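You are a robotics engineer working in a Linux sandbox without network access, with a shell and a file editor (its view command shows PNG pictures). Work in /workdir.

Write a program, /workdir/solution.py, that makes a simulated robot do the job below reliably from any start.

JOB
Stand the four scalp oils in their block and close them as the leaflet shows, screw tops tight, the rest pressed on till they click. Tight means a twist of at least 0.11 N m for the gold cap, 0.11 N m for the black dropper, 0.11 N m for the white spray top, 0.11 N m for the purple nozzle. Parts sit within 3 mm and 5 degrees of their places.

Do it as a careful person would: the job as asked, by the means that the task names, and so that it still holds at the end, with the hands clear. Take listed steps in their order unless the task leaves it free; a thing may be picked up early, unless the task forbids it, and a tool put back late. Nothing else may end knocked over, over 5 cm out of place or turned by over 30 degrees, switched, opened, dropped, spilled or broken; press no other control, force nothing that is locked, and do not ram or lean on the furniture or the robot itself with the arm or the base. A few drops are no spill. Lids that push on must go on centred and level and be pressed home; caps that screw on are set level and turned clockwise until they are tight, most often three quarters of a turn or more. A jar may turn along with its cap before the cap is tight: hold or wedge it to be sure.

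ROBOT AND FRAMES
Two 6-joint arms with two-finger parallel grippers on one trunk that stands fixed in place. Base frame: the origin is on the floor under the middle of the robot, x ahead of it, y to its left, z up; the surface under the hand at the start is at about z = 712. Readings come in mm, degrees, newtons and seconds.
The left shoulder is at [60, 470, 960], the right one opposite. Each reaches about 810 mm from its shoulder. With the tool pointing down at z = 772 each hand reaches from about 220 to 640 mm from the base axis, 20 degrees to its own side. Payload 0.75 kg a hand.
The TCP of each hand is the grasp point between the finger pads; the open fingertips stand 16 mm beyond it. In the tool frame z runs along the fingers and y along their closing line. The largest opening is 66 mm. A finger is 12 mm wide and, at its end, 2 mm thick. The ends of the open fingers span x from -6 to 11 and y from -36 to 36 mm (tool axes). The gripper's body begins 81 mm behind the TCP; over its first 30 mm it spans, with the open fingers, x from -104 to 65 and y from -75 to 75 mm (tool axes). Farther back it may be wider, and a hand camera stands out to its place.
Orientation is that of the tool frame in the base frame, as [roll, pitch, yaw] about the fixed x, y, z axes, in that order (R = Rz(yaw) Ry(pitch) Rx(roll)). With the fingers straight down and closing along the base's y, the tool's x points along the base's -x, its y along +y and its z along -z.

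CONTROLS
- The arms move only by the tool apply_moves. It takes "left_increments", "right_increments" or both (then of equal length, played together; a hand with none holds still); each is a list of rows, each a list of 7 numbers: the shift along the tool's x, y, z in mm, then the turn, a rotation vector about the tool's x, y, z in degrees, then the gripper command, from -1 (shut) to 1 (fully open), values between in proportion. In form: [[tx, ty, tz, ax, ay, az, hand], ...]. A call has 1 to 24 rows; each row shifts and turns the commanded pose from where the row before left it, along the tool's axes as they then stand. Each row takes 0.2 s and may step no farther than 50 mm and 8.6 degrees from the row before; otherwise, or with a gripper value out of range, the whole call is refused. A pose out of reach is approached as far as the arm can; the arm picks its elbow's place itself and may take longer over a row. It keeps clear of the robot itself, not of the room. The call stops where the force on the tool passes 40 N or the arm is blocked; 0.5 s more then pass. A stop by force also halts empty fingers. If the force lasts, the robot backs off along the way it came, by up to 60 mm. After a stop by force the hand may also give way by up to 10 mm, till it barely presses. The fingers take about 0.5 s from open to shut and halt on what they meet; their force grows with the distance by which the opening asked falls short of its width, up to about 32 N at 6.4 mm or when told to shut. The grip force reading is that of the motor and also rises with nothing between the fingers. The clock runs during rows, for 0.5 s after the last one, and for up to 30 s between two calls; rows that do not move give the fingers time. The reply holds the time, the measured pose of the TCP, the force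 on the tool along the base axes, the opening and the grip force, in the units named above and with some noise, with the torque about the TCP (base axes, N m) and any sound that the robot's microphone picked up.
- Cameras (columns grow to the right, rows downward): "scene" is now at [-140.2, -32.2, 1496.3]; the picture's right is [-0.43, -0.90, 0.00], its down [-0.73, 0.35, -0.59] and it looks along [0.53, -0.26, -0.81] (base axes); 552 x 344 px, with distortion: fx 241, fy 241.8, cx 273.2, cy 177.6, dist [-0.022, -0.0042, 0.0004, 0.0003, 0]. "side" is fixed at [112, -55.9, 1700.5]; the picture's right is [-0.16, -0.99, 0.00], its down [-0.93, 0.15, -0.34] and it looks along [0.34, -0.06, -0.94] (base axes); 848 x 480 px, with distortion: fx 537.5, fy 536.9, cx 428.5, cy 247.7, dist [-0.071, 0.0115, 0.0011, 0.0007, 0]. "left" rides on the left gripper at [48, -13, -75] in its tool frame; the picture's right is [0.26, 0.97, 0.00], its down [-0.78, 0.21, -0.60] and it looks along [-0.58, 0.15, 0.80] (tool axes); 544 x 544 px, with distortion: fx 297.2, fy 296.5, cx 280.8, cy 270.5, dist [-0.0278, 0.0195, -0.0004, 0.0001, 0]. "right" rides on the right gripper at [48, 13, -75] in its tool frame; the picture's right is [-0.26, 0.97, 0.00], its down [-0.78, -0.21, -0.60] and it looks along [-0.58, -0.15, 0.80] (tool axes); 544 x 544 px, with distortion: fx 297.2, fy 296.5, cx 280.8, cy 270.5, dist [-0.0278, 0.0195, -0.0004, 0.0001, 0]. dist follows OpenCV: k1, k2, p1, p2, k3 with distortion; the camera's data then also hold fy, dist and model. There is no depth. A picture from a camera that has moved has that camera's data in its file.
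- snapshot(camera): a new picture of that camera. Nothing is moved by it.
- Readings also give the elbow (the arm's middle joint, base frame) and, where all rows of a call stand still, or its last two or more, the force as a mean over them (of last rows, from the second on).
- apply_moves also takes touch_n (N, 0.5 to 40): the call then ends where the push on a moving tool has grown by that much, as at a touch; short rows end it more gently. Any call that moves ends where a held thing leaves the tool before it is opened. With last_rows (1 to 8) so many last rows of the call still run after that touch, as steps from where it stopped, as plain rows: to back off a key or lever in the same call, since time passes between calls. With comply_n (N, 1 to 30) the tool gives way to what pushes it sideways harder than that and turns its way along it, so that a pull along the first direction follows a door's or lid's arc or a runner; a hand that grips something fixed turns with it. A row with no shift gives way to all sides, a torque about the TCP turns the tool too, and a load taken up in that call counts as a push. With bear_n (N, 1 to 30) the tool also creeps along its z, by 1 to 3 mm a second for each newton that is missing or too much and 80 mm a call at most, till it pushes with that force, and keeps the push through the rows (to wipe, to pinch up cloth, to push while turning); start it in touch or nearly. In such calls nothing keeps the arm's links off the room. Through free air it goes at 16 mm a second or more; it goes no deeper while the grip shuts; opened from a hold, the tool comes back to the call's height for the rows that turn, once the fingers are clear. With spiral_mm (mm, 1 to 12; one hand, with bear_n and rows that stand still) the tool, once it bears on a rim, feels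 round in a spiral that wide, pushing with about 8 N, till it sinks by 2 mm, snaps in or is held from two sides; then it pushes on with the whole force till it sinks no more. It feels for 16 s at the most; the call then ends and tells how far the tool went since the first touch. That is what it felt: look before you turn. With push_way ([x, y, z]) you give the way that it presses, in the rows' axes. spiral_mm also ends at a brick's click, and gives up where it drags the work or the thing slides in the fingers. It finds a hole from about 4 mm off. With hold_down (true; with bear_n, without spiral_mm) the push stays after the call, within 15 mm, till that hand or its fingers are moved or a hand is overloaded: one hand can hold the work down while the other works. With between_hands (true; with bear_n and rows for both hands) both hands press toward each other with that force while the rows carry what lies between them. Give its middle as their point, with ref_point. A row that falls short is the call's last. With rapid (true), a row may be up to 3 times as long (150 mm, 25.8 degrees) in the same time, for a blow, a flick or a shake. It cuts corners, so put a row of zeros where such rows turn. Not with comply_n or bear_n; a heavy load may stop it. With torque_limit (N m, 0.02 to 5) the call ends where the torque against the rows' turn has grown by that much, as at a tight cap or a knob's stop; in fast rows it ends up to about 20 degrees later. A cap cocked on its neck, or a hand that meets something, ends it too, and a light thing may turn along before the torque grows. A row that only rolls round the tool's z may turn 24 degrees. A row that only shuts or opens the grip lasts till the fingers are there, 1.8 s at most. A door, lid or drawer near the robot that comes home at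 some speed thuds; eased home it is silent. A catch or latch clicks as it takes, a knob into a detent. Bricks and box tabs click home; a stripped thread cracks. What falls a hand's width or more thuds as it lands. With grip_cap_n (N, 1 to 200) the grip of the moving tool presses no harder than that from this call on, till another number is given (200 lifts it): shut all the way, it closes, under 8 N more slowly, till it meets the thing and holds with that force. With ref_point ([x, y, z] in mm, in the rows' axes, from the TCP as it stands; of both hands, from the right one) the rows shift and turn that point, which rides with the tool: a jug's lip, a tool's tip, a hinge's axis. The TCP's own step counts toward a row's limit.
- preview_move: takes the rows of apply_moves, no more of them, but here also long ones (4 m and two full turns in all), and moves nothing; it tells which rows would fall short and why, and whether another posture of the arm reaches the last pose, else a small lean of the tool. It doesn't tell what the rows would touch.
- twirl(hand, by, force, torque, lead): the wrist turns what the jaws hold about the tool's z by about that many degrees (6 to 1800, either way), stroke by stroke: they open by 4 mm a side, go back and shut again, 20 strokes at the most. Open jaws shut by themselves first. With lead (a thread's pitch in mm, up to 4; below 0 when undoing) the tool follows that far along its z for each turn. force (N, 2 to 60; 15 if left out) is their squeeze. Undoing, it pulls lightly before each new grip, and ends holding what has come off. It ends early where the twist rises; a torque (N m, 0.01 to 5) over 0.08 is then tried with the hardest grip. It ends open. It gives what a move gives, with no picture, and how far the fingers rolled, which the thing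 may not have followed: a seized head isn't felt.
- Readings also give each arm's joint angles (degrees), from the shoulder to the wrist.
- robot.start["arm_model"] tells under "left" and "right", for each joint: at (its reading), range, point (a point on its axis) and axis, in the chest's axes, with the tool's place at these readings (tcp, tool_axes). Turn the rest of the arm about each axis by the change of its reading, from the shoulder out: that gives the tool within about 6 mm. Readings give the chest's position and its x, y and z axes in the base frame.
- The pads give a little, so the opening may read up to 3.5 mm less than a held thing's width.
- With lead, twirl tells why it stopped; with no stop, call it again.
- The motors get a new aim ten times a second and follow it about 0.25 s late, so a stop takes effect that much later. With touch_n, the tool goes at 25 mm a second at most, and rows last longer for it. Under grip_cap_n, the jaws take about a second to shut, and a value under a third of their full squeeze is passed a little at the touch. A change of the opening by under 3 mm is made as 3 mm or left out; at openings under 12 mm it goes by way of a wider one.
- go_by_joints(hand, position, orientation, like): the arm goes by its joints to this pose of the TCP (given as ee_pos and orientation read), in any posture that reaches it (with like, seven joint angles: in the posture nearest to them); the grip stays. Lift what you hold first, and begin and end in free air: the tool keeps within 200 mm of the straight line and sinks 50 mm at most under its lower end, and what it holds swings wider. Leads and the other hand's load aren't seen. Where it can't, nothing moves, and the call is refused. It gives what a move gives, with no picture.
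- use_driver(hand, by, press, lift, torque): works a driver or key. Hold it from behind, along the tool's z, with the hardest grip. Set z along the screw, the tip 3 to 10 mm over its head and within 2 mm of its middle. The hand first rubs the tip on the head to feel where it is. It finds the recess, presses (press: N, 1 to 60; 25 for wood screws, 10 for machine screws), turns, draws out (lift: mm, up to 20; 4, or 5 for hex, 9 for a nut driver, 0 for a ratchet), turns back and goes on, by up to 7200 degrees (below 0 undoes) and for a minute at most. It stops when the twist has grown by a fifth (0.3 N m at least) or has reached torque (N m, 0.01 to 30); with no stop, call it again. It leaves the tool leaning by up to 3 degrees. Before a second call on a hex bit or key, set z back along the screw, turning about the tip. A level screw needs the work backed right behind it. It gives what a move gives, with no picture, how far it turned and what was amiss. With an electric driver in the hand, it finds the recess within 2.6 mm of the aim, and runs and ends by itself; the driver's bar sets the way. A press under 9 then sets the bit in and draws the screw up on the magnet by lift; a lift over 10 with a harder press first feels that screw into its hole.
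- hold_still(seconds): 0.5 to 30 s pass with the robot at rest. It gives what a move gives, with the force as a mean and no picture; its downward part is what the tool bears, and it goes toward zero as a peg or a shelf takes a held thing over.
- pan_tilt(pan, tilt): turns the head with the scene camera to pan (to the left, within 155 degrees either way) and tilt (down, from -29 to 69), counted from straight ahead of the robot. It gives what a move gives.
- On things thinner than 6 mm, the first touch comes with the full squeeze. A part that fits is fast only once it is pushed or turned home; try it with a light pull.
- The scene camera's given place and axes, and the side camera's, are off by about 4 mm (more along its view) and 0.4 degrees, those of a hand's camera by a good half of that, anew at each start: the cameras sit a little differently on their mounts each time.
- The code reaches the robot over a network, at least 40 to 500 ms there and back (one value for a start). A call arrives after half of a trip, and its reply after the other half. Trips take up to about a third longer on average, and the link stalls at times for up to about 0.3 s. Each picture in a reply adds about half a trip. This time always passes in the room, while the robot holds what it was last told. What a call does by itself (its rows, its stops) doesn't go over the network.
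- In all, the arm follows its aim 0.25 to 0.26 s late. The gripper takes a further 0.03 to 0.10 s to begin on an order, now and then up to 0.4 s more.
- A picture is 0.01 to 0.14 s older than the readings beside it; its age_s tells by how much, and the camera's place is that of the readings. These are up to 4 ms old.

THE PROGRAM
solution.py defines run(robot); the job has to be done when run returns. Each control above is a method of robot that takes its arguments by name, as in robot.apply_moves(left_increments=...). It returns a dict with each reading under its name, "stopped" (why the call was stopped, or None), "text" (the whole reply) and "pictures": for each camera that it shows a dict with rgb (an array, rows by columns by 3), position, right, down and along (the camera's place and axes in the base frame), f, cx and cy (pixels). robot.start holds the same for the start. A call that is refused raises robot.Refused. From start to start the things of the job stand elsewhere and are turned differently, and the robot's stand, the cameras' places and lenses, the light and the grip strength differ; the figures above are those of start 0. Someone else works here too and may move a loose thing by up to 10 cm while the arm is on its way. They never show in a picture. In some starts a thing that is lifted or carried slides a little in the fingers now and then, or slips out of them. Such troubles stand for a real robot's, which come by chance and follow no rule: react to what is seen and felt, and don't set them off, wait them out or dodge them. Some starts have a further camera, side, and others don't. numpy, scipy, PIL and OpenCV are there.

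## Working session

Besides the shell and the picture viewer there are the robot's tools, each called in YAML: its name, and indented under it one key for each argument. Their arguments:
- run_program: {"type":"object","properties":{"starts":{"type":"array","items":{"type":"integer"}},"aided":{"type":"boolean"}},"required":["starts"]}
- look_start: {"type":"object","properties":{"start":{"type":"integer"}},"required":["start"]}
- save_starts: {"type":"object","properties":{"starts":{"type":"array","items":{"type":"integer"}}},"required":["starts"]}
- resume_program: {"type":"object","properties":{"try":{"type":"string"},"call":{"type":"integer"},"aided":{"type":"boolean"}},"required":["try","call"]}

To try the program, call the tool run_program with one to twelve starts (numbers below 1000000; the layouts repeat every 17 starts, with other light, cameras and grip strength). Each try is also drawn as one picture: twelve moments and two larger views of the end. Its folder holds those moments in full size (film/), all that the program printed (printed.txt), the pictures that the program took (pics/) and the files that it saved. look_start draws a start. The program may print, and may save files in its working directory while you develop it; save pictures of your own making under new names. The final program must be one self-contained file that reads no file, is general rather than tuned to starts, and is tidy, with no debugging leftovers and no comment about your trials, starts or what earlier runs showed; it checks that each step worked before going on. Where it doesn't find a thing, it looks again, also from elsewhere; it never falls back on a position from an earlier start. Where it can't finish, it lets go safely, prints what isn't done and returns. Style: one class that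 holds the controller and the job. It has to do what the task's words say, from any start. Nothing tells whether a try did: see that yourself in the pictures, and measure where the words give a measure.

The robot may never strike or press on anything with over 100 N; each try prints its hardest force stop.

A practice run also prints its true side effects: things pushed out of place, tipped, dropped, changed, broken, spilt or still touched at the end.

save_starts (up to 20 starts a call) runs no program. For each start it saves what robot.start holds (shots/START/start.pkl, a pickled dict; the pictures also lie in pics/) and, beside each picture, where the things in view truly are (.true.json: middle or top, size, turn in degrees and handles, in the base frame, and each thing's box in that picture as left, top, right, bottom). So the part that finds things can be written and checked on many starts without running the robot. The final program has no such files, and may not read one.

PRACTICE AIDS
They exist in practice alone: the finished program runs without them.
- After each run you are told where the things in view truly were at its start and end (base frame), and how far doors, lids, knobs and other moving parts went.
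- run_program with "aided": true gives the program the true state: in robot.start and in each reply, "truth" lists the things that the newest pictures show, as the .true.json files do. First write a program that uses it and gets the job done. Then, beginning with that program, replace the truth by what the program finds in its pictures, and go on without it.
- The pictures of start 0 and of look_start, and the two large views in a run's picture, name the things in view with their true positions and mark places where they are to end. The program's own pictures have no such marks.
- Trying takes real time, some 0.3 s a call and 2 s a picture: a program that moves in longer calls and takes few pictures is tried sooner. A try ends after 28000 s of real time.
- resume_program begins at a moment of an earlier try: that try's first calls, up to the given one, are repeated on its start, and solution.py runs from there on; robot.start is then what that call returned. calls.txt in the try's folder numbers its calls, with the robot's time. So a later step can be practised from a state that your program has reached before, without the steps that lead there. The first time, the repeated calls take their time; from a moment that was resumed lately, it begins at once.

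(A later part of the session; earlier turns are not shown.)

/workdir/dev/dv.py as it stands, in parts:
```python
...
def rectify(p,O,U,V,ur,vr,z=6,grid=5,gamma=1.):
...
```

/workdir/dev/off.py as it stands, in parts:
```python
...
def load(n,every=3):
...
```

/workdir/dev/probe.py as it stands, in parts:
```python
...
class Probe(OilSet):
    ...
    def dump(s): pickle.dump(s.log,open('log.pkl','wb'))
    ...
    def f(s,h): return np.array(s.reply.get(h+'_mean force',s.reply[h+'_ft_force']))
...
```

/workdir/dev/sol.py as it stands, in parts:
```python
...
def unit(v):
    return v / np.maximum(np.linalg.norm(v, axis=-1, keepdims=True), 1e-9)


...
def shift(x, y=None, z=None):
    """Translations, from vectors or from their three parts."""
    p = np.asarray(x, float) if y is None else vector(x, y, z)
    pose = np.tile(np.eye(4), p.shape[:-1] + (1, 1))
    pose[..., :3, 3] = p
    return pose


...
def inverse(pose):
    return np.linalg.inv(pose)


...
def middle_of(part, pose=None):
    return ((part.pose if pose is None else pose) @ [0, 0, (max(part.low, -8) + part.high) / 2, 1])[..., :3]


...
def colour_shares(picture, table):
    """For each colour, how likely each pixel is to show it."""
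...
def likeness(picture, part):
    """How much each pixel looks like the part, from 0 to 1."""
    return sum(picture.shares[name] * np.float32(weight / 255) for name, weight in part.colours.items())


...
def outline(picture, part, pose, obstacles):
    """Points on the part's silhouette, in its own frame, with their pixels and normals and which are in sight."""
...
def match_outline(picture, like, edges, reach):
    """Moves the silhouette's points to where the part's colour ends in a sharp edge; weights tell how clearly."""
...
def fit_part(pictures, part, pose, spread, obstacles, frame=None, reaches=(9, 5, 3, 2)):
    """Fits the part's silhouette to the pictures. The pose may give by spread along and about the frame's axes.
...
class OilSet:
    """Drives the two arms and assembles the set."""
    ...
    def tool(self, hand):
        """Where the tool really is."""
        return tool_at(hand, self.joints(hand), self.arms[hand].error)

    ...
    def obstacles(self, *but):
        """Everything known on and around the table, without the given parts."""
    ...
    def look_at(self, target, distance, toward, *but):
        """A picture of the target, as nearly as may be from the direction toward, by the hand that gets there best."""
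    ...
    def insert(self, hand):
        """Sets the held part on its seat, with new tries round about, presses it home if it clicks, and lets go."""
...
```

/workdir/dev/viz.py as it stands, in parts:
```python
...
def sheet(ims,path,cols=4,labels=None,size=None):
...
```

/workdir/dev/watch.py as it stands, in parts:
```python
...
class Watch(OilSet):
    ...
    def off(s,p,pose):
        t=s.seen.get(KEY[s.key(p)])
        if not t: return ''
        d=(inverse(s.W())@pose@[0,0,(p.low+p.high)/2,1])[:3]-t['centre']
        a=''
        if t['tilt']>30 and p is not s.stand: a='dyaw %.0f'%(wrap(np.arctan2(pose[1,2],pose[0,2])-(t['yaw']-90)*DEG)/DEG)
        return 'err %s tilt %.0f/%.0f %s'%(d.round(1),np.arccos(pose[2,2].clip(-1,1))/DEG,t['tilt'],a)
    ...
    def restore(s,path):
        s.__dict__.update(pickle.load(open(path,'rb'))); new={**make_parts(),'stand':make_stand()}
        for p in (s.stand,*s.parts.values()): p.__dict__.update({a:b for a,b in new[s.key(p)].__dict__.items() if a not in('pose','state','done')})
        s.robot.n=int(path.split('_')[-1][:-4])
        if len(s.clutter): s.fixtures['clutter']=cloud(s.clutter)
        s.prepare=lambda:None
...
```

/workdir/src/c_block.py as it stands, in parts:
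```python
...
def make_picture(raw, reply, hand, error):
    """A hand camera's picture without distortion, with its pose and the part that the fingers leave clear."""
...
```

```bash
cd /workdir/runs/022_start5; head -c 14000 log.txt | cut -c1-150
```

```text
44/110 == state survey
100/195 clutter 12787 bare 350
100/195   sight stand 9 sta [ 424. -196.] 1.22 1.5 | sta [ 353. -302.] 0.09 0.6 | sta [ 375. -327.] 0.03 1.4
104/203   sight stand 2 sta [ 423. -196.] 1.26 1.9 | sta [ 423. -196.] 1.26 1.9 | sta [ 404. -234.] 0.16 1.5
104/203 located stand standing err [ 0.7 -0.7  0.6] tilt 0/0 
104/203   sight brown 9 sta [446. 305.] 1.04 2.6 | sta [ 301. -461.] 0.34 1.0 | lyi [465. 291.] 0.26 3.3
109/215   sight brown 2 sta [446. 304.] 0.89 2.0 | lyi [459. 303.] 0.24 2.0 | lyi [455. 303.] 0.18 2.0
109/215 located brown standing err [-0.1 -0.1 -0.7] tilt 0/0 
109/215   sight blue 9 sta [573. 217.] 1.07 2.6 | lyi [587. 221.] 0.41 3.4 | lyi [591. 207.] 0.32 3.7
113/227   sight blue 2 sta [572. 218.] 0.90 2.0 | lyi [588. 230.] 0.18 2.0 | lyi [589. 231.] 0.18 2.0
113/227 located blue standing err [ 0.3  1.2 -1.1] tilt 1/0 
113/227   sight green 9 sta [618. 339.] 1.14 1.0 | lyi [650. 345.] 0.39 1.9 | lyi [651. 345.] 0.39 1.9
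117/238   sight green 2 sta [618. 339.] 0.84 2.0 | sta [618. 339.] 0.84 2.0 | lyi [615. 273.] 0.33 1.8
117/238 located green standing err [-1.3  0.4 -0.7] tilt 0/0 
117/238   sight pink 9 sta [319. 158.] 1.00 2.0 | lyi [ 706. -134.] 0.19 1.3 | sta [ 600. -141.] 0.37 0.5
121/250   sight pink 2 sta [319. 158.] 1.10 2.0 | sta [319. 158.] 1.10 2.0 | lyi [327. 148.] 0.16 2.0
121/250 located pink standing err [ 0.6 -0.   0.2] tilt 1/0 
121/250   sight plug 9 rac [ 411. -142.] 1.34 2.1 | sta [309.  64.] 0.59 2.0 | lyi [311.  63.] 0.51 2.0
127/269   sight plug 2 rac [ 411. -142.] 1.38 1.4 | lyi [482. -19.] 1.04 0.3 | rac [ 423. -195.] 0.09 1.5
127/269 located plug racked err [ 1.  -0.2  0.5] tilt 0/0 
127/269   sight gold 9 lyi [592. 108.] 1.15 2.0 | lyi [592. 108.] 1.15 2.0 | sta [589. 105.] 0.52 2.0
134/290   sight gold 2 lyi [590. 108.] 1.17 2.0 | sta [588. 107.] 0.43 2.0
134/290 located gold lying err [-1.   0.4 -0.1] tilt 90/89 dyaw -0
134/290   sight dropper 9 rac [ 424. -195.] 1.52 0.9 | lyi [181.  81.] 0.39 0.9 | rac [ 437. -251.] 0.03 1.3
139/305   sight dropper 2 rac [ 424. -195.] 1.53 2.0 | rac [ 438. -250.] 0.06 2.0 | rac [ 410. -143.] 0.01 2.0
139/305 located dropper racked err [1.1 0.2 0.3] tilt 0/0 
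139/305   sight spray 9 rac [ 437. -249.] 1.43 1.3 | lyi [309.  71.] 0.18 2.0 | rac [ 417. -144.] 0.15 2.3
143/315   sight spray 2 rac [ 436. -249.] 1.43 2.0 | lyi [316.  51.] 1.37 0.7 | rac [ 417. -139.] 0.40 0.8
143/315 located spray racked err [ 0.6 -0.4  1.2] tilt 0/0 
143/315   sight cover 9 sta [313.  62.] 0.93 2.0 | lyi [314.  70.] 0.33 2.0 | lyi [ 509. -439.] 0.27 3.0
149/333   sight cover 2 sta [314.  62.] 1.19 2.0 | lyi [315.  62.] 0.76 2.0
149/333 located cover standing err [-0.3 -0.8  1.8] tilt 0/0 
149/333   sight nozzle 9 lyi [ 292. -160.] 1.18 1.8 | sta [ 303. -157.] 0.45 1.7
155/350   sight nozzle 2 lyi [ 291. -160.] 1.10 2.0 | sta [ 309. -152.] 0.19 2.0 | sta [ 310. -152.] 0.14 2.0
155/350 located nozzle lying err [ 0.6 -0.2  0.7] tilt 110/110 dyaw 1
155/350   sight tip 9 lyi [ 531. -261.] 0.86 1.9 | sta [ 530. -261.] 0.30 2.0
161/367   sight tip 2 lyi [ 530. -261.] 1.05 2.0 | sta [ 532. -262.] 0.42 2.0
161/367 located tip lying err [-0.7 -0.4 -0. ] tilt 90/89 dyaw -0
161/367 == state fetch
161/367 == state brown
161/367 plan brown left lean 0 w 27 set [447. 187. 720.] cost 4.0 0.1s
164/377   refit s0.91 v1.00 [-0.4  0.1 -0.2] err [-0.5  0.  -1. ] tilt 0/0 
167/381   refit s0.92 v1.82 [ 0.2  0.3 -0.2] err [-0.3  0.3 -1.2] tilt 1/0 
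174/391 picked gap 26.5 23.7
176/394   load s0.97 [-0.8  0.3  0.  -0.2  0.4  0.2] err [ 1.3  0.  -1.9] tilt 1/1 
178/396   load s0.96 [-0.7  0.3  0.1 -0.2  0.6  0.2] err [ 1.7  0.7 -1.6] tilt 1/1 
180/398   load s1.08 [-1.   0.3  0.  -0.3 -0.2  0.3] err [ 1.4  0.4 -1.8] tilt 0/1 
180/398   seat brown [-0.1  0.3 -0.7]
183/402   load s0.96 [-0.5  0.3  0.  -0.2  1.   0.2] err [ 0.9 -0.1 -1.8] tilt 1/1 
183/402   seat brown [-0.2  0.2 -0.6]
190/410     sink 26.5 [ 0.9  0.1 26.6] True
191/411     sink 24.0 [ 1.2  0.  24. ] True
192/412     sink 21.5 [ 0.8 -0.4 22.1] True
193/413     sink 19.0 [ 0.5 -0.2 18.4] True
194/414     sink 13.0 [ 0.  -0.3 11. ] True
195/415     sink 7.0 [ 0.2 -0.6  6.5] True
196/416     sink 0.5 [-0.1 -0.2 -0.6] True
197/418     sink -2.0 [-0.  -0.2 -0.8] True
198/418     sink -4.0 [ 0.4 -0.4 -0.9] False
199/418   load s0.96 [-0.5  0.4  0.  -0.3  1.2  0.1] err [ 0.8  0.1 -1.7] tilt 0/1 
199/418 set_on brown (0, 0) True
207/433   seat brown [-0.3 -0.1 -0.2]
207/433 seated brown -0.3 err [ 0.6  0.4 -0.5] tilt 0/0 
207/433 == state blue
207/433 plan blue left lean 5 w 34 set [447. 125. 720.] cost 4.1 0.1s
209/437   refit s0.78 v1.00 [ 0.2  0.2 -0.3] err [ 0.5  1.4 -1.3] tilt 0/0 
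212/441   refit s0.81 v1.86 [-0.1 -0.4  0.2] err [ 0.3  1.  -1.1] tilt 0/0 
219/450 picked gap 33.5 22.8
221/454   load s1.07 [-0.5  0.4  0.3  0.9 -0.1  0.8] err [ 0.5 -0.5 -1.1] tilt 1/1 
223/457   load s1.08 [-0.5  0.4  0.3  0.9  0.   0.7] err [ 0.9 -0.6 -0.8] tilt 1/1 
225/459   load s1.12 [-0.9  0.4  0.4  0.9 -0.7  0.8] err [ 0.5 -0.9 -1.2] tilt 1/1 
225/459   seat blue [ 0.1 -0.1 -0.3]
228/462   load s1.08 [-0.8  0.4  0.4  0.9 -0.7  0.7] err [ 0.3 -1.  -1.5] tilt 0/1 
228/462   seat blue [ 0.  -0.1 -0.3]
235/470     sink 26.5 [-0.9  0.5 24.7] True
236/471     sink 24.0 [-0.5 -0.9 23.6] True
237/472     sink 21.5 [-0.7 -2.  20.3] True
238/474     sink 19.0 [-0.7 -2.  18.2] True
239/475     sink 13.0 [-0.4 -2.  12.6] True
240/476     sink 7.0 [-0.4 -2.1  6.8] True
241/477     sink 0.5 [-0.5 -2.   0.6] True
242/478     sink -2.0 [-0.5 -2.1 -0.1] True
243/479     sink -4.0 [-0.2 -2.2 -0.2] False
244/479   load s1.01 [-0.7  0.3  0.6  1.3  0.7  0.4] err [ 0.1 -1.5 -1. ] tilt 1/1 
244/479 set_on blue (0, 0) True
252/493   seat blue [-0.  -0.2 -0.5]
252/493 seated blue -0.0 err [-0.1 -0.3 -0.5] tilt 0/0 
252/493 == state green
252/493 plan green left lean 10 w 38 set [447.  61. 720.] cost 4.1 0.1s
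254/497   refit s0.77 v1.00 [ 0.2  1.3 -0.4] err [-1.   1.7 -1.1] tilt 0/0 
257/500   refit s1.07 v1.93 [ 1.  -0.4 -0.9] err [ 0.   1.3 -2. ] tilt 1/0 
259/505 picked gap 37.7 18.9
261/509   load s0.82 [-0.9  0.3  0.2 -0.2 -1.5 -0.1] err [ 0.8 -2.3 -0.5] tilt 1/1 
263/511   load s0.92 [-0.9  0.3  0.2 -0.2 -0.8 -0.2] err [ 1.1 -2.3 -0.5] tilt 0/2 
265/513   load s0.78 [-0.8  0.4  0.3 -0.3 -1.  -0.4] err [ 1.2 -2.4 -1.3] tilt 0/2 
265/513   seat green [ 0.4 -0.2 -0.1]
268/516   load s0.87 [-0.8  0.3  0.1 -0.4 -1.7 -0.2] err [ 1.2 -2.  -0.7] tilt 1/2 
268/516   seat green [ 0.4 -0.2 -0.1]
275/524     sink 26.5 [ 0.7  0.7 25. ] True
276/526     sink 24.0 [ 0.8  0.1 24.7] True
277/526     sink 21.5 [ 0.8 -1.1 24.2] False
278/526   load s0.89 [-1.1  0.3  0.2 -0.6  0.3 -0.1] err [ 0.6 -2.5 -1.2] tilt 2/4 
278/526 set_on green (0, 0) False
281/531   load s0.94 [-1.1  0.3  0.1 -0.4  0.6  0. ] err [ 1.3 -2.7 -1.1] tilt 1/3 
283/533   load s0.98 [-1.1  0.3  0.4 -0.4  1.1 -0. ] err [ 1.1 -2.1 -1.5] tilt 1/3 
285/536   load s0.93 [-0.7  0.3 -0.2 -0.4  1.2  0. ] err [ 0.6 -1.5 -0.2] tilt 2/3 
285/536   seat green [ 0.4 -0.2 -0.5]
293/544   load s0.91 [-1.1  0.3  0.2 -0.7  0.6 -0.2] err [ 0.8 -2.  -1. ] tilt 1/2 
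293/544   seat green [ 0.4 -0.2 -0.5]
300/552     sink 26.5 [ 1.7  0.9 25.3] True
301/553     sink 24.0 [ 1.9  0.8 25.3] True
302/554     sink 21.5 [ 2.  -0.6 24.5] False
303/554   load s0.88 [-1.2  0.3  0.1 -0.9  1.7 -0.1] err [ 1.5 -2.2 -1.3] tilt 1/3 
303/554 set_on green (0, 0) False
306/559   load s0.98 [-1.3  0.3  0.1 -0.5  2.2  0.1] err [ 1.5 -2.5 -1.4] tilt 1/3 
308/561   load s1.03 [-1.2  0.4  0.2 -0.6  2.3  0.2] err [ 1.3 -2.5 -1.1] tilt 1/3 
310/563   load s1.08 [-1.3  0.3  0.1 -0.4  2.6  0.2] err [ 0.6 -2.5 -1.4] tilt 1/3 
310/563   seat green [ 0.4 -0.1 -0.3]
315/569   load s0.90 [-1.3  0.3  0.1 -0.7  2.1  0.1] err [ 0.9 -2.5 -0.7] tilt 0/2 
315/569   seat green [ 0.3 -0.1 -0.3]
321/576     sink 26.5 [-0.4  1.2 25. ] True
322/577     sink 24.0 [-0.4 -0.1 24.8] True
323/578     sink 21.5 [ 0.  -1.3 24.3] False
324/578   load s0.95 [-1.3  0.3 -0.1 -0.8  3.5  0.2] err [ 1.1 -2.9 -1.3] tilt 1/4 
324/578 set_on green (1.4, 0) False
327/582   load s1.03 [-1.4  0.3 -0.1 -0.7  3.9  0.3] err [ 0.8 -2.  -0.9] tilt 1/3 
329/584   load s1.09 [-1.5  0.3  0.2 -0.6  4.5  0.5] err [ 1.5 -2.7 -1.5] tilt 2/3 
331/587   load s0.94 [-1.1  0.2 -0.3 -0.5  4.3  0.5] err [ 1.2 -1.8 -0.4] tilt 2/3 
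331/587   seat green [ 0.3 -0.1 -0.1]
336/592   load s1.02 [-1.4  0.3 -0.1 -0.8  3.4  0.2] err [ 1.2 -2.3 -1.1] tilt 1/2 
336/592   seat green [ 0.4 -0.1 -0.1]
343/600     sink 26.5 [ 0.8  2.1 24.6] True
344/601     sink 24.0 [ 0.8  1.5 24.5] True
345/602     sink 21.5 [ 1.   0.1 24.2] False
346/602   load s1.09 [-1.4  0.3 -0.2 -0.9  5.1  0. ] err [ 1.3 -2.8 -1.4] tilt 2/4 
346/602 set_on green (-1.4, 0) False
349/607   load s1.13 [-1.4  0.3 -0.3 -0.8  5.5  0.2] err [ 0.4 -2.  -0.5] tilt 1/3 
351/609   load s1.12 [-1.6  0.3 -0.1 -0.5  6.4  0.6] err [ 1.4 -2.3 -1.1] tilt 2/3 
353/612   load s0.93 [-1.1  0.2 -0.5 -0.7  5.6 -0. ] err [ 1.6 -2.3 -0.9] tilt 1/4 
353/612   seat green [ 0.4 -0.   0.1]
359/618   load s1.04 [-1.4  0.2 -0.2 -1.   4.1 -0.2] err [ 0.6 -2.9 -1.1] tilt 1/2 
359/618   seat green [ 0.4 -0.1 -0. ]
366/626     sink 26.5 [ 0.4  0.8 24.4] True
367/627     sink 24.0 [ 0.5  0.2 24.2] True
368/628     sink 21.5 [ 0.2 -0.6 23.9] False
369/628   load s1.15 [-1.5  0.3 -0.2 -0.8  6.1  0.2] err [ 1.5 -2.4 -1.3] tilt 2/4 
369/628 set_on green (0, 1.4) False
372/633   load s1.11 [-1.4  0.3 -0.4 -0.9  6.2  0. ] err [ 1.1 -2.6 -0.7] tilt 0/3 
374/635   load s1.27 [-1.5  0.3 -0.1 -0.6  6.8  0.6] err [ 1.  -2.5 -1.6] tilt 1/3 
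376/637   load s1.10 [-1.1  0.2 -0.5 -0.7  6.9  0.3] err [ 1.1 -2.2 -0.8] tilt 1/3 
376/637   seat green [ 0.4 -0.1 -0.3]
379/640   load s1.14 [-1.5  0.3 -0.4 -0.9  5.9  0.1] err [ 0.8 -2.4 -0.5] tilt 1/2 
379/640   seat green [ 0.4 -0.1 -0.3]
386/649     sink 26.5 [ 0.8  1.1 25. ] True
387/650     sink 24.0 [ 1.4  0.3 24.9] True
388/651     sink 21.5 [ 1.5 -1.7 24.4] False
389/651   load s1.18 [-1.5  0.3 -0.5 -0.9  7.8  0. ] err [ 0.5 -2.6 -1.1] tilt 1/4 
389/651 set_on green (0, -1.4) False
392/655   load s1.11 [-1.6  0.3 -0.4 -0.7  8.3  0.3] err [ 1.4 -2.4 -0.8] tilt 1/3 
394/658   load s1.19 [-1.4  0.3 -0.5 -0.9  8.1 -0.1] err [ 1.  -1.7 -0.5] tilt 1/3 
396/660   load s1.19 [-1.2  0.2 -0.7 -0.6  8.5  0.3] err [ 0.8 -2.4 -0.2] tilt 1/3 
396/660   seat green [0.4 0.1 0. ]
402/667   load s1.13 [-1.6  0.3 -0.4 -0.7  8.3  0.4] err [ 1.3 -2.9 -1.4] tilt 0/2 
402/667   seat green [ 0.3 -0.  -0. ]
409/675     sink 26.5 [-0.4  2.2 24.8] True
410/676     sink 24.0 [-0.4  2.  24.7] True
411/677     sink 21.5 [-0.6  0.3 23.9] False
412/677   load s1.28 [-1.8  0.2 -0.6 -0.7 10.8  0.5] err [ 0.4 -2.8 -0.5] tilt 3/5 
412/677 set_on green (2.6, 0) False
415/682   load s1.26 [-1.7  0.2 -0.7 -1.  10.5  0.2] err [ 0.4 -2.2 -0.8] tilt 0/3 
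417/684   load s1.32 [-1.7  0.3 -0.7 -1.  10.6 -0.2] err [ 0.6 -2.3 -0.9] tilt 0/3 
419/686   load s1.11 [-1.4  0.2 -1.  -1.  10.6 -0.2] err [ 0.7 -1.4  0. ] tilt 1/3 
419/686   seat green [ 0.3 -0.1 -0. ]
422/690   load s1.23 [-1.7  0.2 -0.7 -0.9 10.6  0.4] err [ 0.4 -1.9 -0.5] tilt 0/3 
422/690   seat green [ 0.3 -0.1 -0.1]
429/698     sink 26.5 [ 0.1  0.7 25.5] True
430/699     sink 24.0 [ 0.4  0.6 25.4] True
431/700     sink 21.5 [ 1.4 -0.6 24.8] False
432/700   load s1.21 [-1.7  0.2 -0.8 -1.  11.3  0.2] err [ 0.5 -2.3 -0.5] tilt 0/3 
432/700 set_on green (-2.6, 0) False
435/704   load s1.16 [-1.7  0.2 -0.9 -1.2 11.2 -0.2] err [ 0.8 -1.9 -0.7] tilt 0/3 
437/706   load s1.20 [-1.6  0.2 -1.  -1.  11.6 -0.3] err [ 0.5 -2.  -1. ] tilt 1/3 
439/709   load s1.31 [-1.6  0.2 -0.9 -1.2 11.3 -0.4] err [ 0.7 -2.  -0.9] tilt 1/3 
439/709   seat green [ 0.2 -0.1  0.1]
442/712   load s1.19 [-1.7  0.2 -0.9 -1.1 11.4 -0.1] err [ 0.7 -2.3 -0.6] tilt 1/3 
442/712   seat green [ 0.2 -0.1  0. ]
447/718     sink 26.5 [-0.8  0.6 24.7] True
448/719     sink 24.0 [-0.5 -0.5 24. ] True
449/720     sink 21.5 [-2.1 -2.1 19.5] True
450/721     sink 19.0 [-2.1 -2.2 17.7] True
451/722     sink 13.0 [-1.6 -2.2 11.4] True
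452/723     sink 7.0 [-1.2 -2.2  5.2] True
453/724     sink 0.5 [-1.4 -2.2  0.4] True
454/726     sink -2.0 [-0.9 -2.5  0.2] False
455/726   load s0.80 [-1.8 -0.  -1.1 -0.6  5.2  0.2] err [ 0.1 -4.5 -0.7] tilt 6/2 
455/726 set_on green (1.8, 1.8) True
463/740   seat green [-0.   0.3 -0.2]
463/740 seated green 0.2 err [-0.2  0.3 -0. ] tilt 0/0 
463/740 == state pink
463/740 plan pink left lean -20 w 42 set [447.  -5. 720.] cost 4.4 0.1s
465/744   refit s1.72 v1.00 [-0.3  0.1 -0.9] err [ 0.3  0.1 -0.8] tilt 0/0 
468/748   refit s1.63 v1.85 [0.1 0.2 0.1] err [ 0.4  0.3 -0.6] tilt 1/0 
475/757 picked gap 41.6 18.2
477/761   load s1.57 [ 0.9  0.4 -0.7 -0.4  0.7  0.1] err [ 0.6  0.7 -0.6] tilt 1/1 
479/763   load s1.64 [ 1.   0.3 -0.7 -0.4  0.9  0.1] err [0.3 0.1 0. ] tilt 1/1 
481/765   load s1.64 [ 1.   0.3 -0.7 -0.7  1.  -0. ] err [ 0.1 -0.   0.1] tilt 1/1 
481/765   seat pink [ 0.3 -0.1 -0.3]
489/773   load s1.64 [ 0.9  0.4 -0.5 -0.9  0.9 -0. ] err [ 0.5  0.2 -0.3] tilt 1/1 
489/773   seat pink [ 0.3 -0.  -0.2]
494/779     sink 26.5 [-0.7  0.5 22.2] True
495/780     sink 24.0 [-0.7  0.5 19.9] True
496/782     sink 21.5 [-0.7  0.5 18.1] True
497/783     sink 19.0 [-1.   0.6 14.5] True
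498/784     sink 13.0 [-1.3  0.5  9.5] True
499/785     sink 7.0 [-1.6  0.4  4.2] True
500/786     sink 0.5 [-1.8  0.3  0.2] True
501/787     sink -2.0 [-1.6 -0.2  0.1] True
502/788     sink -4.0 [-1.  -1.2  0.1] False
503/788   load s1.60 [ 0.9  0.3 -0.7 -0.4  1.  -0.1] err [ 0.3  0.4 -0.3] tilt 0/0 
503/788 set_on pink (0, 0) True
511/805   seat pink [-0.1 -0.3  0.4]
511/805 seated pink 0.1 err [0.7 0.3 0.5] tilt 0/0 
511/805 == state plug
511/805 plan plug left lean -45 w 16 set [447. 187. 800.] cost 6.1 0.0s
513/810   refit s1.27 v0.84 [ 0.2 -0.1  0.2] err [ 1.2 -0.3  0.6] tilt 0/0 
516/814   refit s1.14 v1.63 [0.3 0.2 0.3] err [ 1.5 -0.   1. ] tilt 0/0 
523/823 picked gap 15.1 18.0
525/827   load s0.42 [ 0.7 -0.3  1.1  0.3  4.7  0.2] err [-0.5 -1.9 -0.5] til
```

```bash
cd /workdir; awk -F/ '$1>=523 && $1<=600' runs/022_start5/log.txt | cut -c1-130 | grep -v "seat brown"; grep -n "press\|!\|set_on plug\|FAILED" runs/022_start5/log.txt | cut -c1-150 | head -40; grep "sight plug" runs/022_start5/log.txt | sed -n 3,8p
cat > dev/shots.py <<'E'
from watch import *
import off
def shots(run): 
    return {d['n']:d for d in pickle.load(open(glob.glob(f'/workdir/runs/{run:03d}_*/shots.pkl')[0] if isinstance(run,int) else run,'rb'))}
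def pic(d):
    raw={**d['raw'],'rgb':cv2.imdecode(d['raw']['rgb'],1)}; p=make_picture(raw,d['reply'],d['hand'],d['error'])
    if d['table'] is not None: p.shares=colour_shares(p,d['table'])
    return p
def world(d):
    s=OilSet(Record(start=off.st)); s.block=d['block']; s.arms[d['hand']].error=d['error']
    for k,(pose,state) in d['parts'].items():
        p=s.stand if k=='stand' else s.parts[k]; p.pose,p.state=pose,state
    return s
def over(p,part,pose,obs=(),im=None):
    im=cv2.resize(p.rgb,None,fx=2,fy=2,interpolation=cv2.INTER_CUBIC) if im is None else im
    e=outline(p,part,pose,list(obs)); px=e.pixels.copy()
    if len(px):
        match_outline(p,likeness(p,part),e,2)
        for a,w in zip(px,e.weights): cv2.circle(im,tuple(int(v) for v in (a*2+.5)*4),6,(0,255,255) if w>.5 else (255,0,0),-1,cv2.LINE_AA,2)
    return im
def show(run,ns,cols=3,size=540,zoom=None):
    S=shots(run); ims=[]
    for n in ns:
        d=S[n]; p=pic(d); s=world(d); im=cv2.resize(p.rgb,None,fx=2,fy=2,interpolation=cv2.INTER_CUBIC)
        if d['load']:
            part=s.parts[d['load'][0]]; f=fit_part([p],part,p.tool@d['load'][1],SPREAD['held'],[],p.tool@shift(PAD_X,0,8),(14,7,3,2)); im=over(p,part,f.pose,im=im)
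        for k,q in s.parts.items():
            if q.pose is not None and q.state!='held' and (inverse(p.camera)@q.pose)[2,3]>30: im=over(p,q,q.pose,s.obstacles(q)[1:],im)
        if zoom: im=im[zoom[1]*2:zoom[3]*2,zoom[0]*2:zoom[2]*2]
        ims.append(im)
    viz.sheet(ims,'/workdir/tmp/a.png',cols,['%d %s'%(n,S[n]['stage']) for n in ns],size=size)
if __name__=='__main__':
    a=sys.argv[1:]; show(int(a[0]) if a[0].isdigit() else a[0],list(map(int,a[1:])),cols=3 if len(a)<8 else 4,size=540 if len(a)<8 else 400)
E
python3 dev/shots.py 22 221 261 268 477 525 527
```

```text
523/823 picked gap 15.1 18.0
525/827   load s0.42 [ 0.7 -0.3  1.1  0.3  4.7  0.2] err [-0.5 -1.9 -0.5] tilt 5/0 
527/830   load s0.59 [-0.8 -0.1  0.2  0.2  7.3  0.1] err [-0.4  0.2 -1. ] tilt 7/0 
529/832   load s0.62 [-0.3 -0.4  0.9  0.4  1.9  0.2] err [ 0.1 -0.7 -0.8] tilt 2/0 
529/832   seat plug [ 0.7  0.9 -0. ]
532/836   load s0.44 [ 0.8 -0.3  1.   0.3  3.1  0.2] err [ 0.2 -1.6 -0. ] tilt 1/2 
532/836   seat plug [ 0.7  0.9 -0.1]
539/844     sink 8.5 [0.8 0.5 8.1] True
540/845     sink 6.0 [ 0.8 -0.4  8.1] True
541/846     sink 3.5 [ 0.7 -0.9  7.7] False
542/846   load s0.41 [ 1.  -0.3  1.3  0.3  4.4  0.1] err [-0.2 -2.2 -0.8] tilt 2/7 
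542/846 set_on plug (0, 0) False
545/851   load s0.53 [ 1.2 -0.3  1.4  0.3  4.3  0.1] err [-0.2 -3.  -1.1] tilt 0/11 
547/854   load s0.42 [ 1.2 -0.   1.2 -0.1  3.6 -0.1] err [-1.1 -1.7 -0.4] tilt 1/11 
549/856   load s0.84 [ 0. -0.  0. -0. -0.  0.] err [-2.5 -2.6 -9.6] tilt 5/11 
549/856   seat plug [ 0.8  0.2 -0.2]
552/860   load s0.82 [ 0.1  0.1 -0.  -0.4 -0.3 -0.3] err [-1.8 -1.4 -9.4] tilt 1/16 
552/860   seat plug [ 0.8  0.2 -0.2]
559/868     sink 8.5 [-0.6 -0.2  5.7] True
560/869     sink 6.0 [-0.7  0.3  3.6] True
561/870     sink 3.5 [-0.5  0.6  0.7] True
562/871     sink 1.0 [-0.8  0.8 -1. ] True
563/872     sink 0.5 [-0.8  0.6 -1. ] True
564/873     sink -2.0 [-0.3  0.2 -0.9] True
565/874     sink -4.0 [ 0.1 -0.5 -1. ] False
566/874   load s0.93 [ 0.   0.1 -0.  -0.5  0.  -0.3] err [-1.8 -1.9 -9.6] tilt 1/17 
566/874 set_on plug (0, 0) True
567/876 press False dz -6.3 [-1.5, -0.3, 10.2]
570/880   load s0.39 [ 0. -0.  0.  0. -0.  0.] err [-3.9 -7.3 -9.9] tilt 20/51 dyaw 175
572/882   load s0.31 [-0.1 -0.1  0.   0.2 -1.2  0. ] err [ -4.2  -7.4 -10.6] tilt 18/51 dyaw 176
574/885   load s0.37 [ 0.  -0.1  0.2  0.2 -2.7  0.1] err [-3.7 -6.9 -9.9] tilt 17/51 dyaw 176
574/885   seat plug [ 0.6  0.1 -0. ]
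577/889   load s0.49 [0. 0. 0. 0. 0. 0.] err [ 0.1  0.4 -3.6] tilt 31/68 dyaw -3
577/889   seat plug [0.8 0.1 0.2]
581/895     sink 8.5 [ 0.5 -0.4  6.6] True
582/896     sink 6.0 [ 0.2 -0.5  4. ] True
583/898     sink 3.5 [ 1.2 -0.9  3.9] True
584/898     sink 1.0 [ 1.8 -1.6  3.4] False
585/898   load s0.32 [-0.3 -0.  -0.   0.1 -0.3  0. ] err [-1.2 -1.7 -3.9] tilt 0/39 dyaw -71
585/898 set_on plug (1.4, 0) True
588/904 press False dz -6.7 [-2.6, 0.0, 21.8]
591/907   load s0.43 [-0. -0.  0.  0.  0.  0.] err [ 0.2  1.3 -8.5] tilt 5/54 dyaw -2
593/910   load s0.58 [ 0.  0.  0. -0.  0. -0.] err [ -3.7  -5.1 -12.2] tilt 1/54 dyaw 127
595/912   load s0.70 [ 0. -0. -0.  0.  0.  0.] err [-2.5 -3.4 -6. ] tilt 10/54 dyaw 167
595/912   seat plug [ 0.5  0.5 -0.5]
598/916   load s0.57 [-0.3  0.1 -0.2 -0.2  1.8 -0. ] err [-2.3 -2.6 -6.9] tilt 2/64 dyaw 166
598/916   seat plug [ 0.6  0.5 -0.4]
240:542/846 set_on plug (0, 0) False
257:566/874 set_on plug (0, 0) True
258:567/876 press False dz -6.3 [-1.5, -0.3, 10.2]
272:585/898 set_on plug (1.4, 0) True
273:588/904 press False dz -6.7 [-2.6, 0.0, 21.8]
290:611/929 set_on plug (-1.4, 0) True
291:616/937 press False dz -2.1 [-7.0, 3.7, 37.1]
308:640/964 set_on plug (0, 1.4) True
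309:645/971   ! apply_moves  stopped in row 3 (left hand): the force on the tool passed its limit at 40 N (the readings
310:645/973 press False dz -0.3 [0.2, 0.3, 3.6]
327:666/997 set_on plug (0, -1.4) True
328:671/1005 press False dz -1.0 [-0.4, 1.3, 35.1]
345:695/1031 set_on plug (2.6, 0) True
346:700/1039 press False dz -0.8 [-0.2, 0.3, 35.1]
363:720/1062 set_on plug (-2.6, 0) True
364:725/1070 press False dz -1.1 [-4.3, 2.3, 35.5]
381:745/1092 set_on plug (1.8, 1.8) True
382:750/1100 press False dz -0.8 [-4.6, 1.4, 34.9]
399:770/1122 set_on plug (-1.8, -1.8) True
400:775/1130 press False dz -2.0 [1.4, -0.4, 34.9]
417:797/1155 set_on plug (1.8, -1.8) True
418:802/1164 press False dz -0.8 [-1.4, 1.1, 34.5]
435:824/1188 set_on plug (-1.8, 1.8) True
436:829/1196 press False dz -1.2 [2.3, -0.9, 35.8]
437:830/1198 FAILED Failed('the roller ball plug would not go on') ['mount', 'mount', 'transfer', 'insert']
448:852/1228   ! apply_moves  stopped in row 3 (left hand): the held thing left the tool; the commanded pose is now the 
449:852/1230 FAILED Failed('the roller ball plug left the fingers') ['mount', 'mount', 'transfer', 'pick', 'pick', 'slide', 'move', 'play', 'play', 'l
910/1313   sight plug 9 sta [311.  65.] 0.00 0.0 | lyi [311.  63.] 0.00 0.0 | rac [ 436. -250.] 0.00 0.0
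966/1396   sight plug 9 sta [311.  63.] 0.00 0.0 | lyi [311.  63.] 0.00 0.0 | rac [ 436. -250.] 0.00 0.0
1022/1478   sight plug 9 sta [311.  63.] 0.00 0.0 | lyi [313.  63.] 0.00 0.0 | rac [ 436. -250.] 0.00 0.0
1080/1563   sight plug 9 sta [311.  64.] 0.00 0.0 | lyi [311.  63.] 0.00 0.0 | rac [ 436. -250.] 0.00 0.0
1136/1646   sight plug 9 sta [309.  65.] 0.00 0.0 | lyi [311.  63.] 0.00 0.0 | rac [ 436. -250.] 0.00 0.0
1192/1729   sight plug 9 sta [310.  64.] 0.00 0.0 | lyi [311.  63.] 0.00 0.0 | rac [ 436. -250.] 0.00 0.0
```

View /workdir/tmp/a.png

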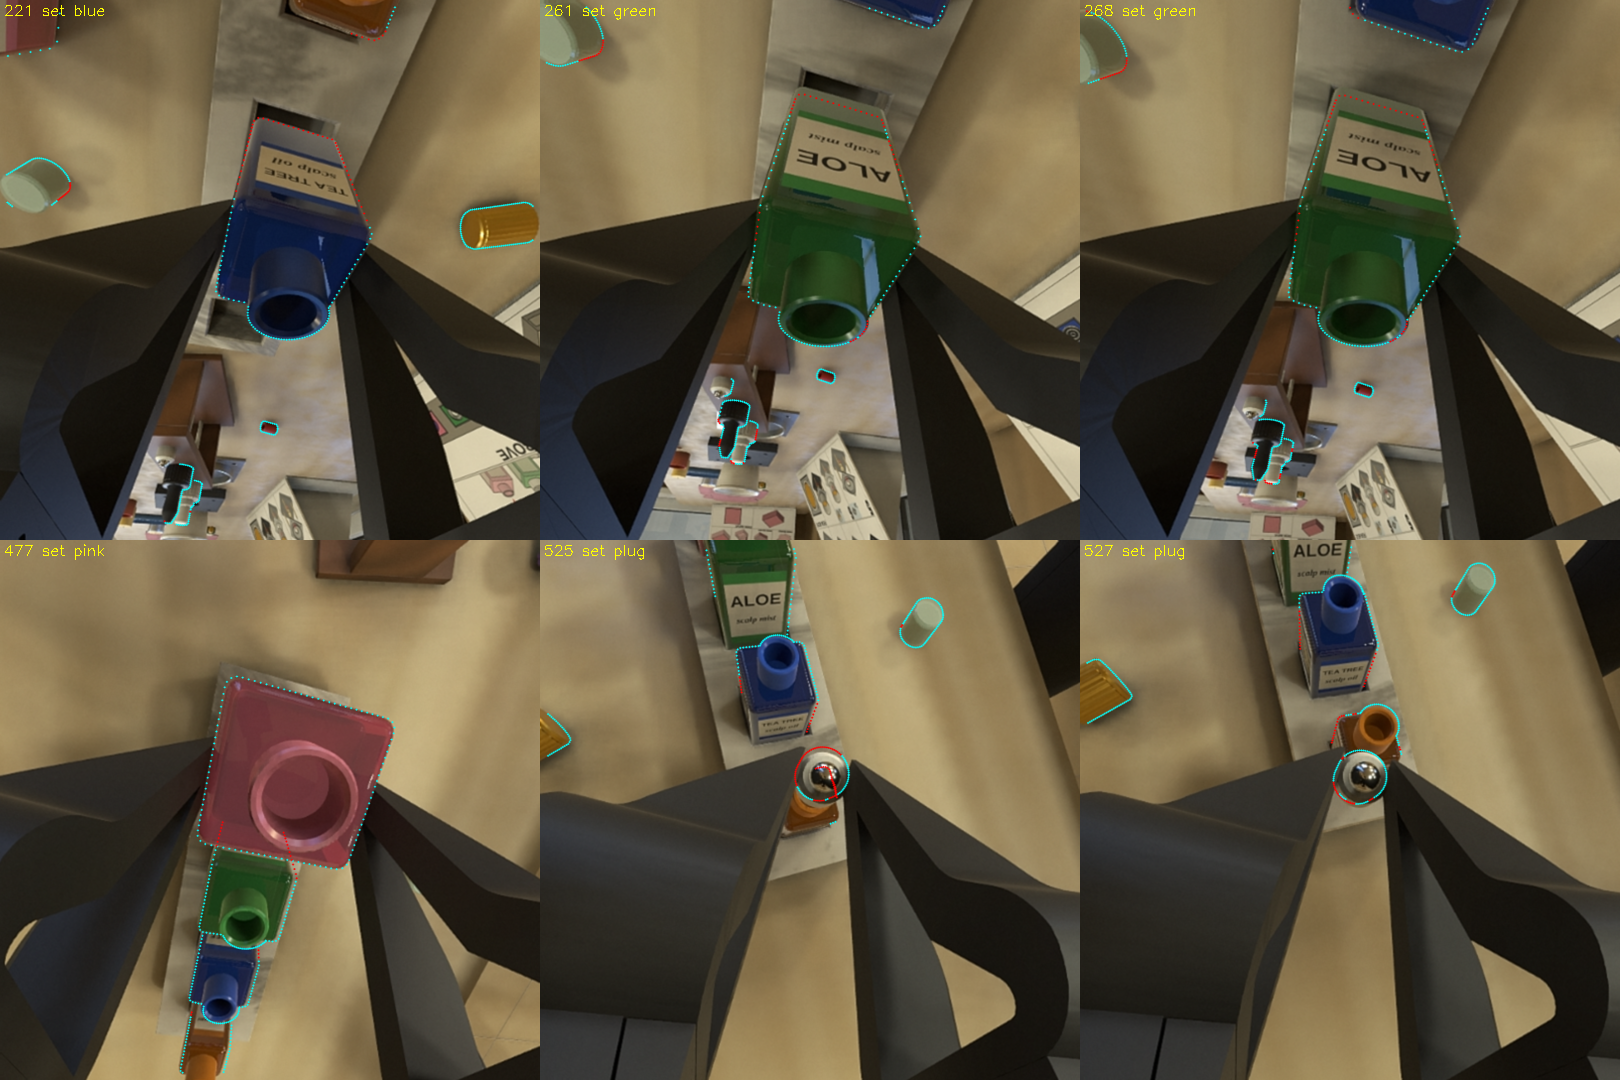

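```bash
cd /workdir; cat > solution.py <<'E'
import sys; sys.path.insert(0,'/workdir/dev')
from watch import *
def run(robot):
    s=Watch(robot); s.restore('/workdir/runs/022_start5/state_161.pkl')
    try:
        for k,p in s.parts.items():
            s.stage='model '+k; m=middle_of(p); d=150 if p.period==90 else 115
            for el in (20,50):
                for az in (45,135,180,225,315):
                    try: s.look_at(m,d,(np.cos(az*DEG)*np.cos(el*DEG),np.sin(az*DEG)*np.cos(el*DEG),np.sin(el*DEG)),p)
                    except Failed as e: print(k,e)
    finally: pickle.dump(s.shots,open('shots.pkl','wb'))
E
sed -n 160,163p runs/022_start5/calls.txt | cut -c1-150
```

```text
160 367.1 s apply_moves
161 367.4 s snapshot
162 374.3 s apply_moves
163 377.1 s apply_moves
```

resume_program:
  try: "022_start5"
  call: 161
  aided: true

```text
start 5: the program ran to its end; ended at 991 s after 249 calls; force stops 0; side effects: none; picture: runs/023_start5/film.png
truly, at the start (base frame, mm): brown square bottle middle [444.0, 304.0, 752.0], turned 31.0 degrees; blue square bottle middle [570.0, 216.0, 752.0], turned 146.0 degrees; green square bottle middle [618.0, 338.0, 760.0], turned -14.0 degrees; pink square bottle middle [317.0, 157.0, 762.0], turned -107.0 degrees; roller ball plug middle [409.0, -142.0, 795.0], turned 13.0 degrees; gold cap middle [590.0, 107.0, 724.0], turned -65.0 degrees; black dropper middle [422.0, -196.0, 787.0], turned 13.0 degrees; white spray top middle [435.0, -249.0, 776.0], turned 13.0 degrees; clear spray cover middle [313.0, 62.0, 724.0], turned 140.0 degrees; purple nozzle middle [290.0, -161.0, 723.0], turned -65.0 degrees; red tip cap middle [530.0, -261.0, 719.0], turned 71.0 degrees; dropper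 stand middle [422.0, -196.0, 752.0], turned -77.0 degrees; marble bottle block middle [446.0, 90.0, 729.0], turned -90.0 degrees; brass leg middle [296.0, -400.0, 765.0], turned 0.0 degrees; brass leg middle [296.0, -450.0, 765.0], turned 0.0 degrees
truly, at the end (base frame, mm): brown square bottle middle [444.0, 304.0, 752.0], turned 31.0 degrees; blue square bottle middle [570.0, 216.0, 752.0], turned 146.0 degrees; green square bottle middle [618.0, 338.0, 760.0], turned -14.0 degrees; pink square bottle middle [317.0, 157.0, 762.0], turned -107.0 degrees; roller ball plug middle [409.0, -142.0, 795.0], turned 13.0 degrees; gold cap middle [590.0, 107.0, 724.0], turned -65.0 degrees; black dropper middle [422.0, -196.0, 787.0], turned 13.0 degrees; white spray top middle [435.0, -249.0, 776.0], turned 13.0 degrees; clear spray cover middle [313.0, 62.0, 724.0], turned 140.0 degrees; purple nozzle middle [290.0, -161.0, 723.0], turned -65.0 degrees; red tip cap middle [530.0, -261.0, 719.0], turned 71.0 degrees; dropper stand middle [422.0, -196.0, 752.0], turned -77.0 degrees; warming plate middle [456.0, -495.0, 721.0], turned -90.0 degrees; brass leg middle [296.0, -400.0, 765.0], turned 0.0 degrees; brass leg middle [296.0, -450.0, 765.0], turned 0.0 degrees; leg block middle [296.0, -475.0, 722.0], turned -90.0 degrees
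```

```bash
cd /workdir; cat > tmp/t14.py <<'E'
import sys; sys.path.insert(0,'dev')
from shots import *
S=shots(23); ims=[]; lab=[]
for k in sys.argv[1:]:
    D=[d for d in S.values() if d['stage']=='model '+k]; s=world(D[0]); part=s.parts[k]; P=[pic(d) for d in D]; T=part.pose
    v=[]
    for p in P:
        f=fit_part([p],part,T,SPREAD[part.state],s.obstacles(part)); e=unit(p.camera[:3,3]-middle_of(part)); v.append((abs(e@T[:3,2])+(1-f.sight),p,f.pose))
    v.sort(key=lambda a:a[0])
    for _,p,T in v[:2]:
        e=unit(p.camera[:3,3]-middle_of(part,T)); w=max(part.pieces[0].size[1],part.pieces[-1].size[1])/2; lo=max(part.low,-12)
        if part.period==90:
            n=max([T[:3,0],-T[:3,0],T[:3,1],-T[:3,1]],key=lambda n:n@e); O=T[:3,3]+n*w; Ux=np.cross(UP,n)
        else: O=T[:3,3]; Ux=unit(np.cross(T[:3,2],e))
        z=min(520/(part.high-lo+12),400/(2*w+12))
        ims.append(rectify(p,O,Ux,-T[:3,2],(-w-6,w+6),(-part.high-6,-lo+6),z=z,grid=5,gamma=.7)); lab.append('%s %.0f'%(k,np.degrees(np.arcsin(e@T[:3,2]))))
viz.sheet(ims,'tmp/a.png',4 if len(ims)>8 or part.period!=90 else 8,lab)
E
python3 tmp/t14.py brown blue green pink
```

```text
(no output)
```

View /workdir/tmp/a.png

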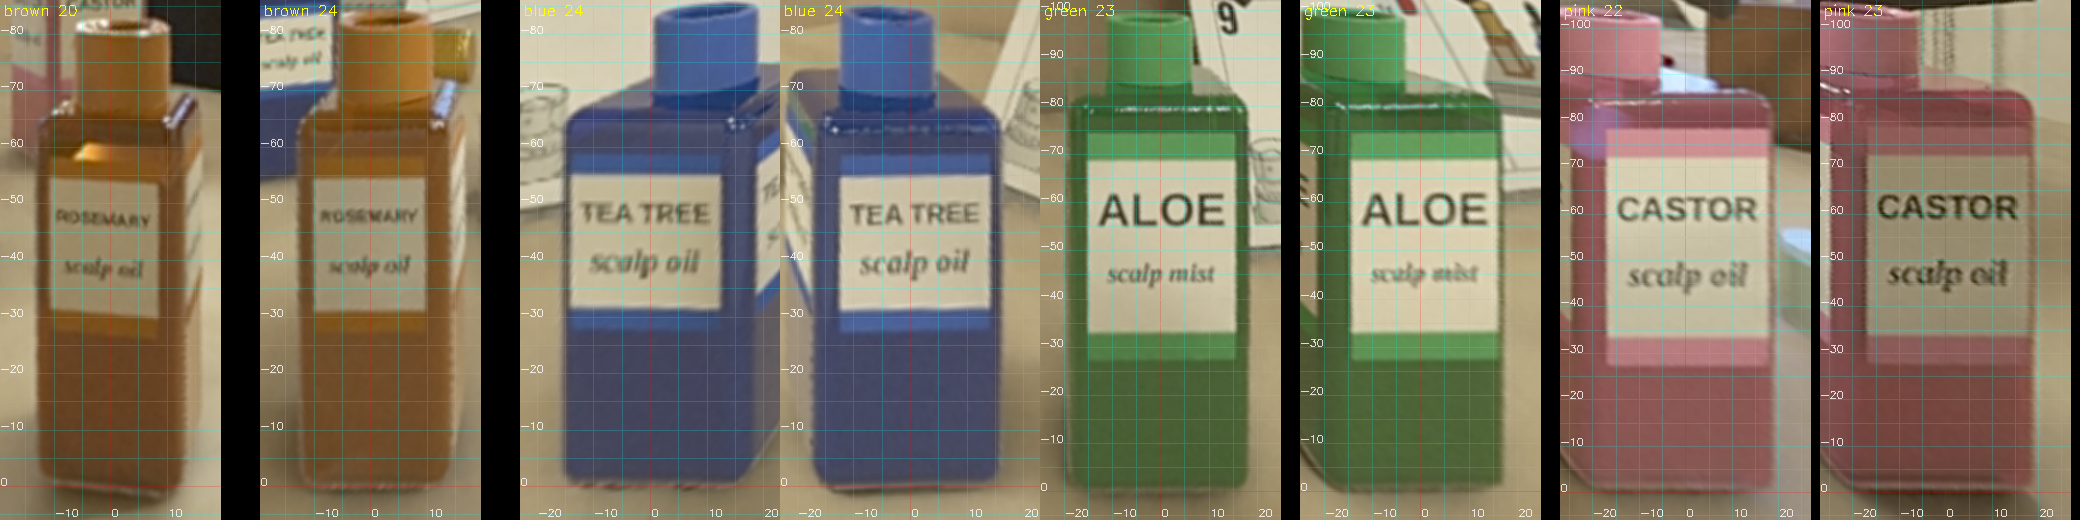

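```bash
cd /workdir; python3 tmp/t14.py plug dropper spray gold cover nozzle tip; python3 -c "
import cv2; im=cv2.imread('tmp/a.png'); print(im.shape); cv2.imwrite('tmp/a.png',cv2.resize(im,None,fx=.8,fy=.8,interpolation=cv2.INTER_AREA))"
```

```text
(2080, 1604, 3)
```

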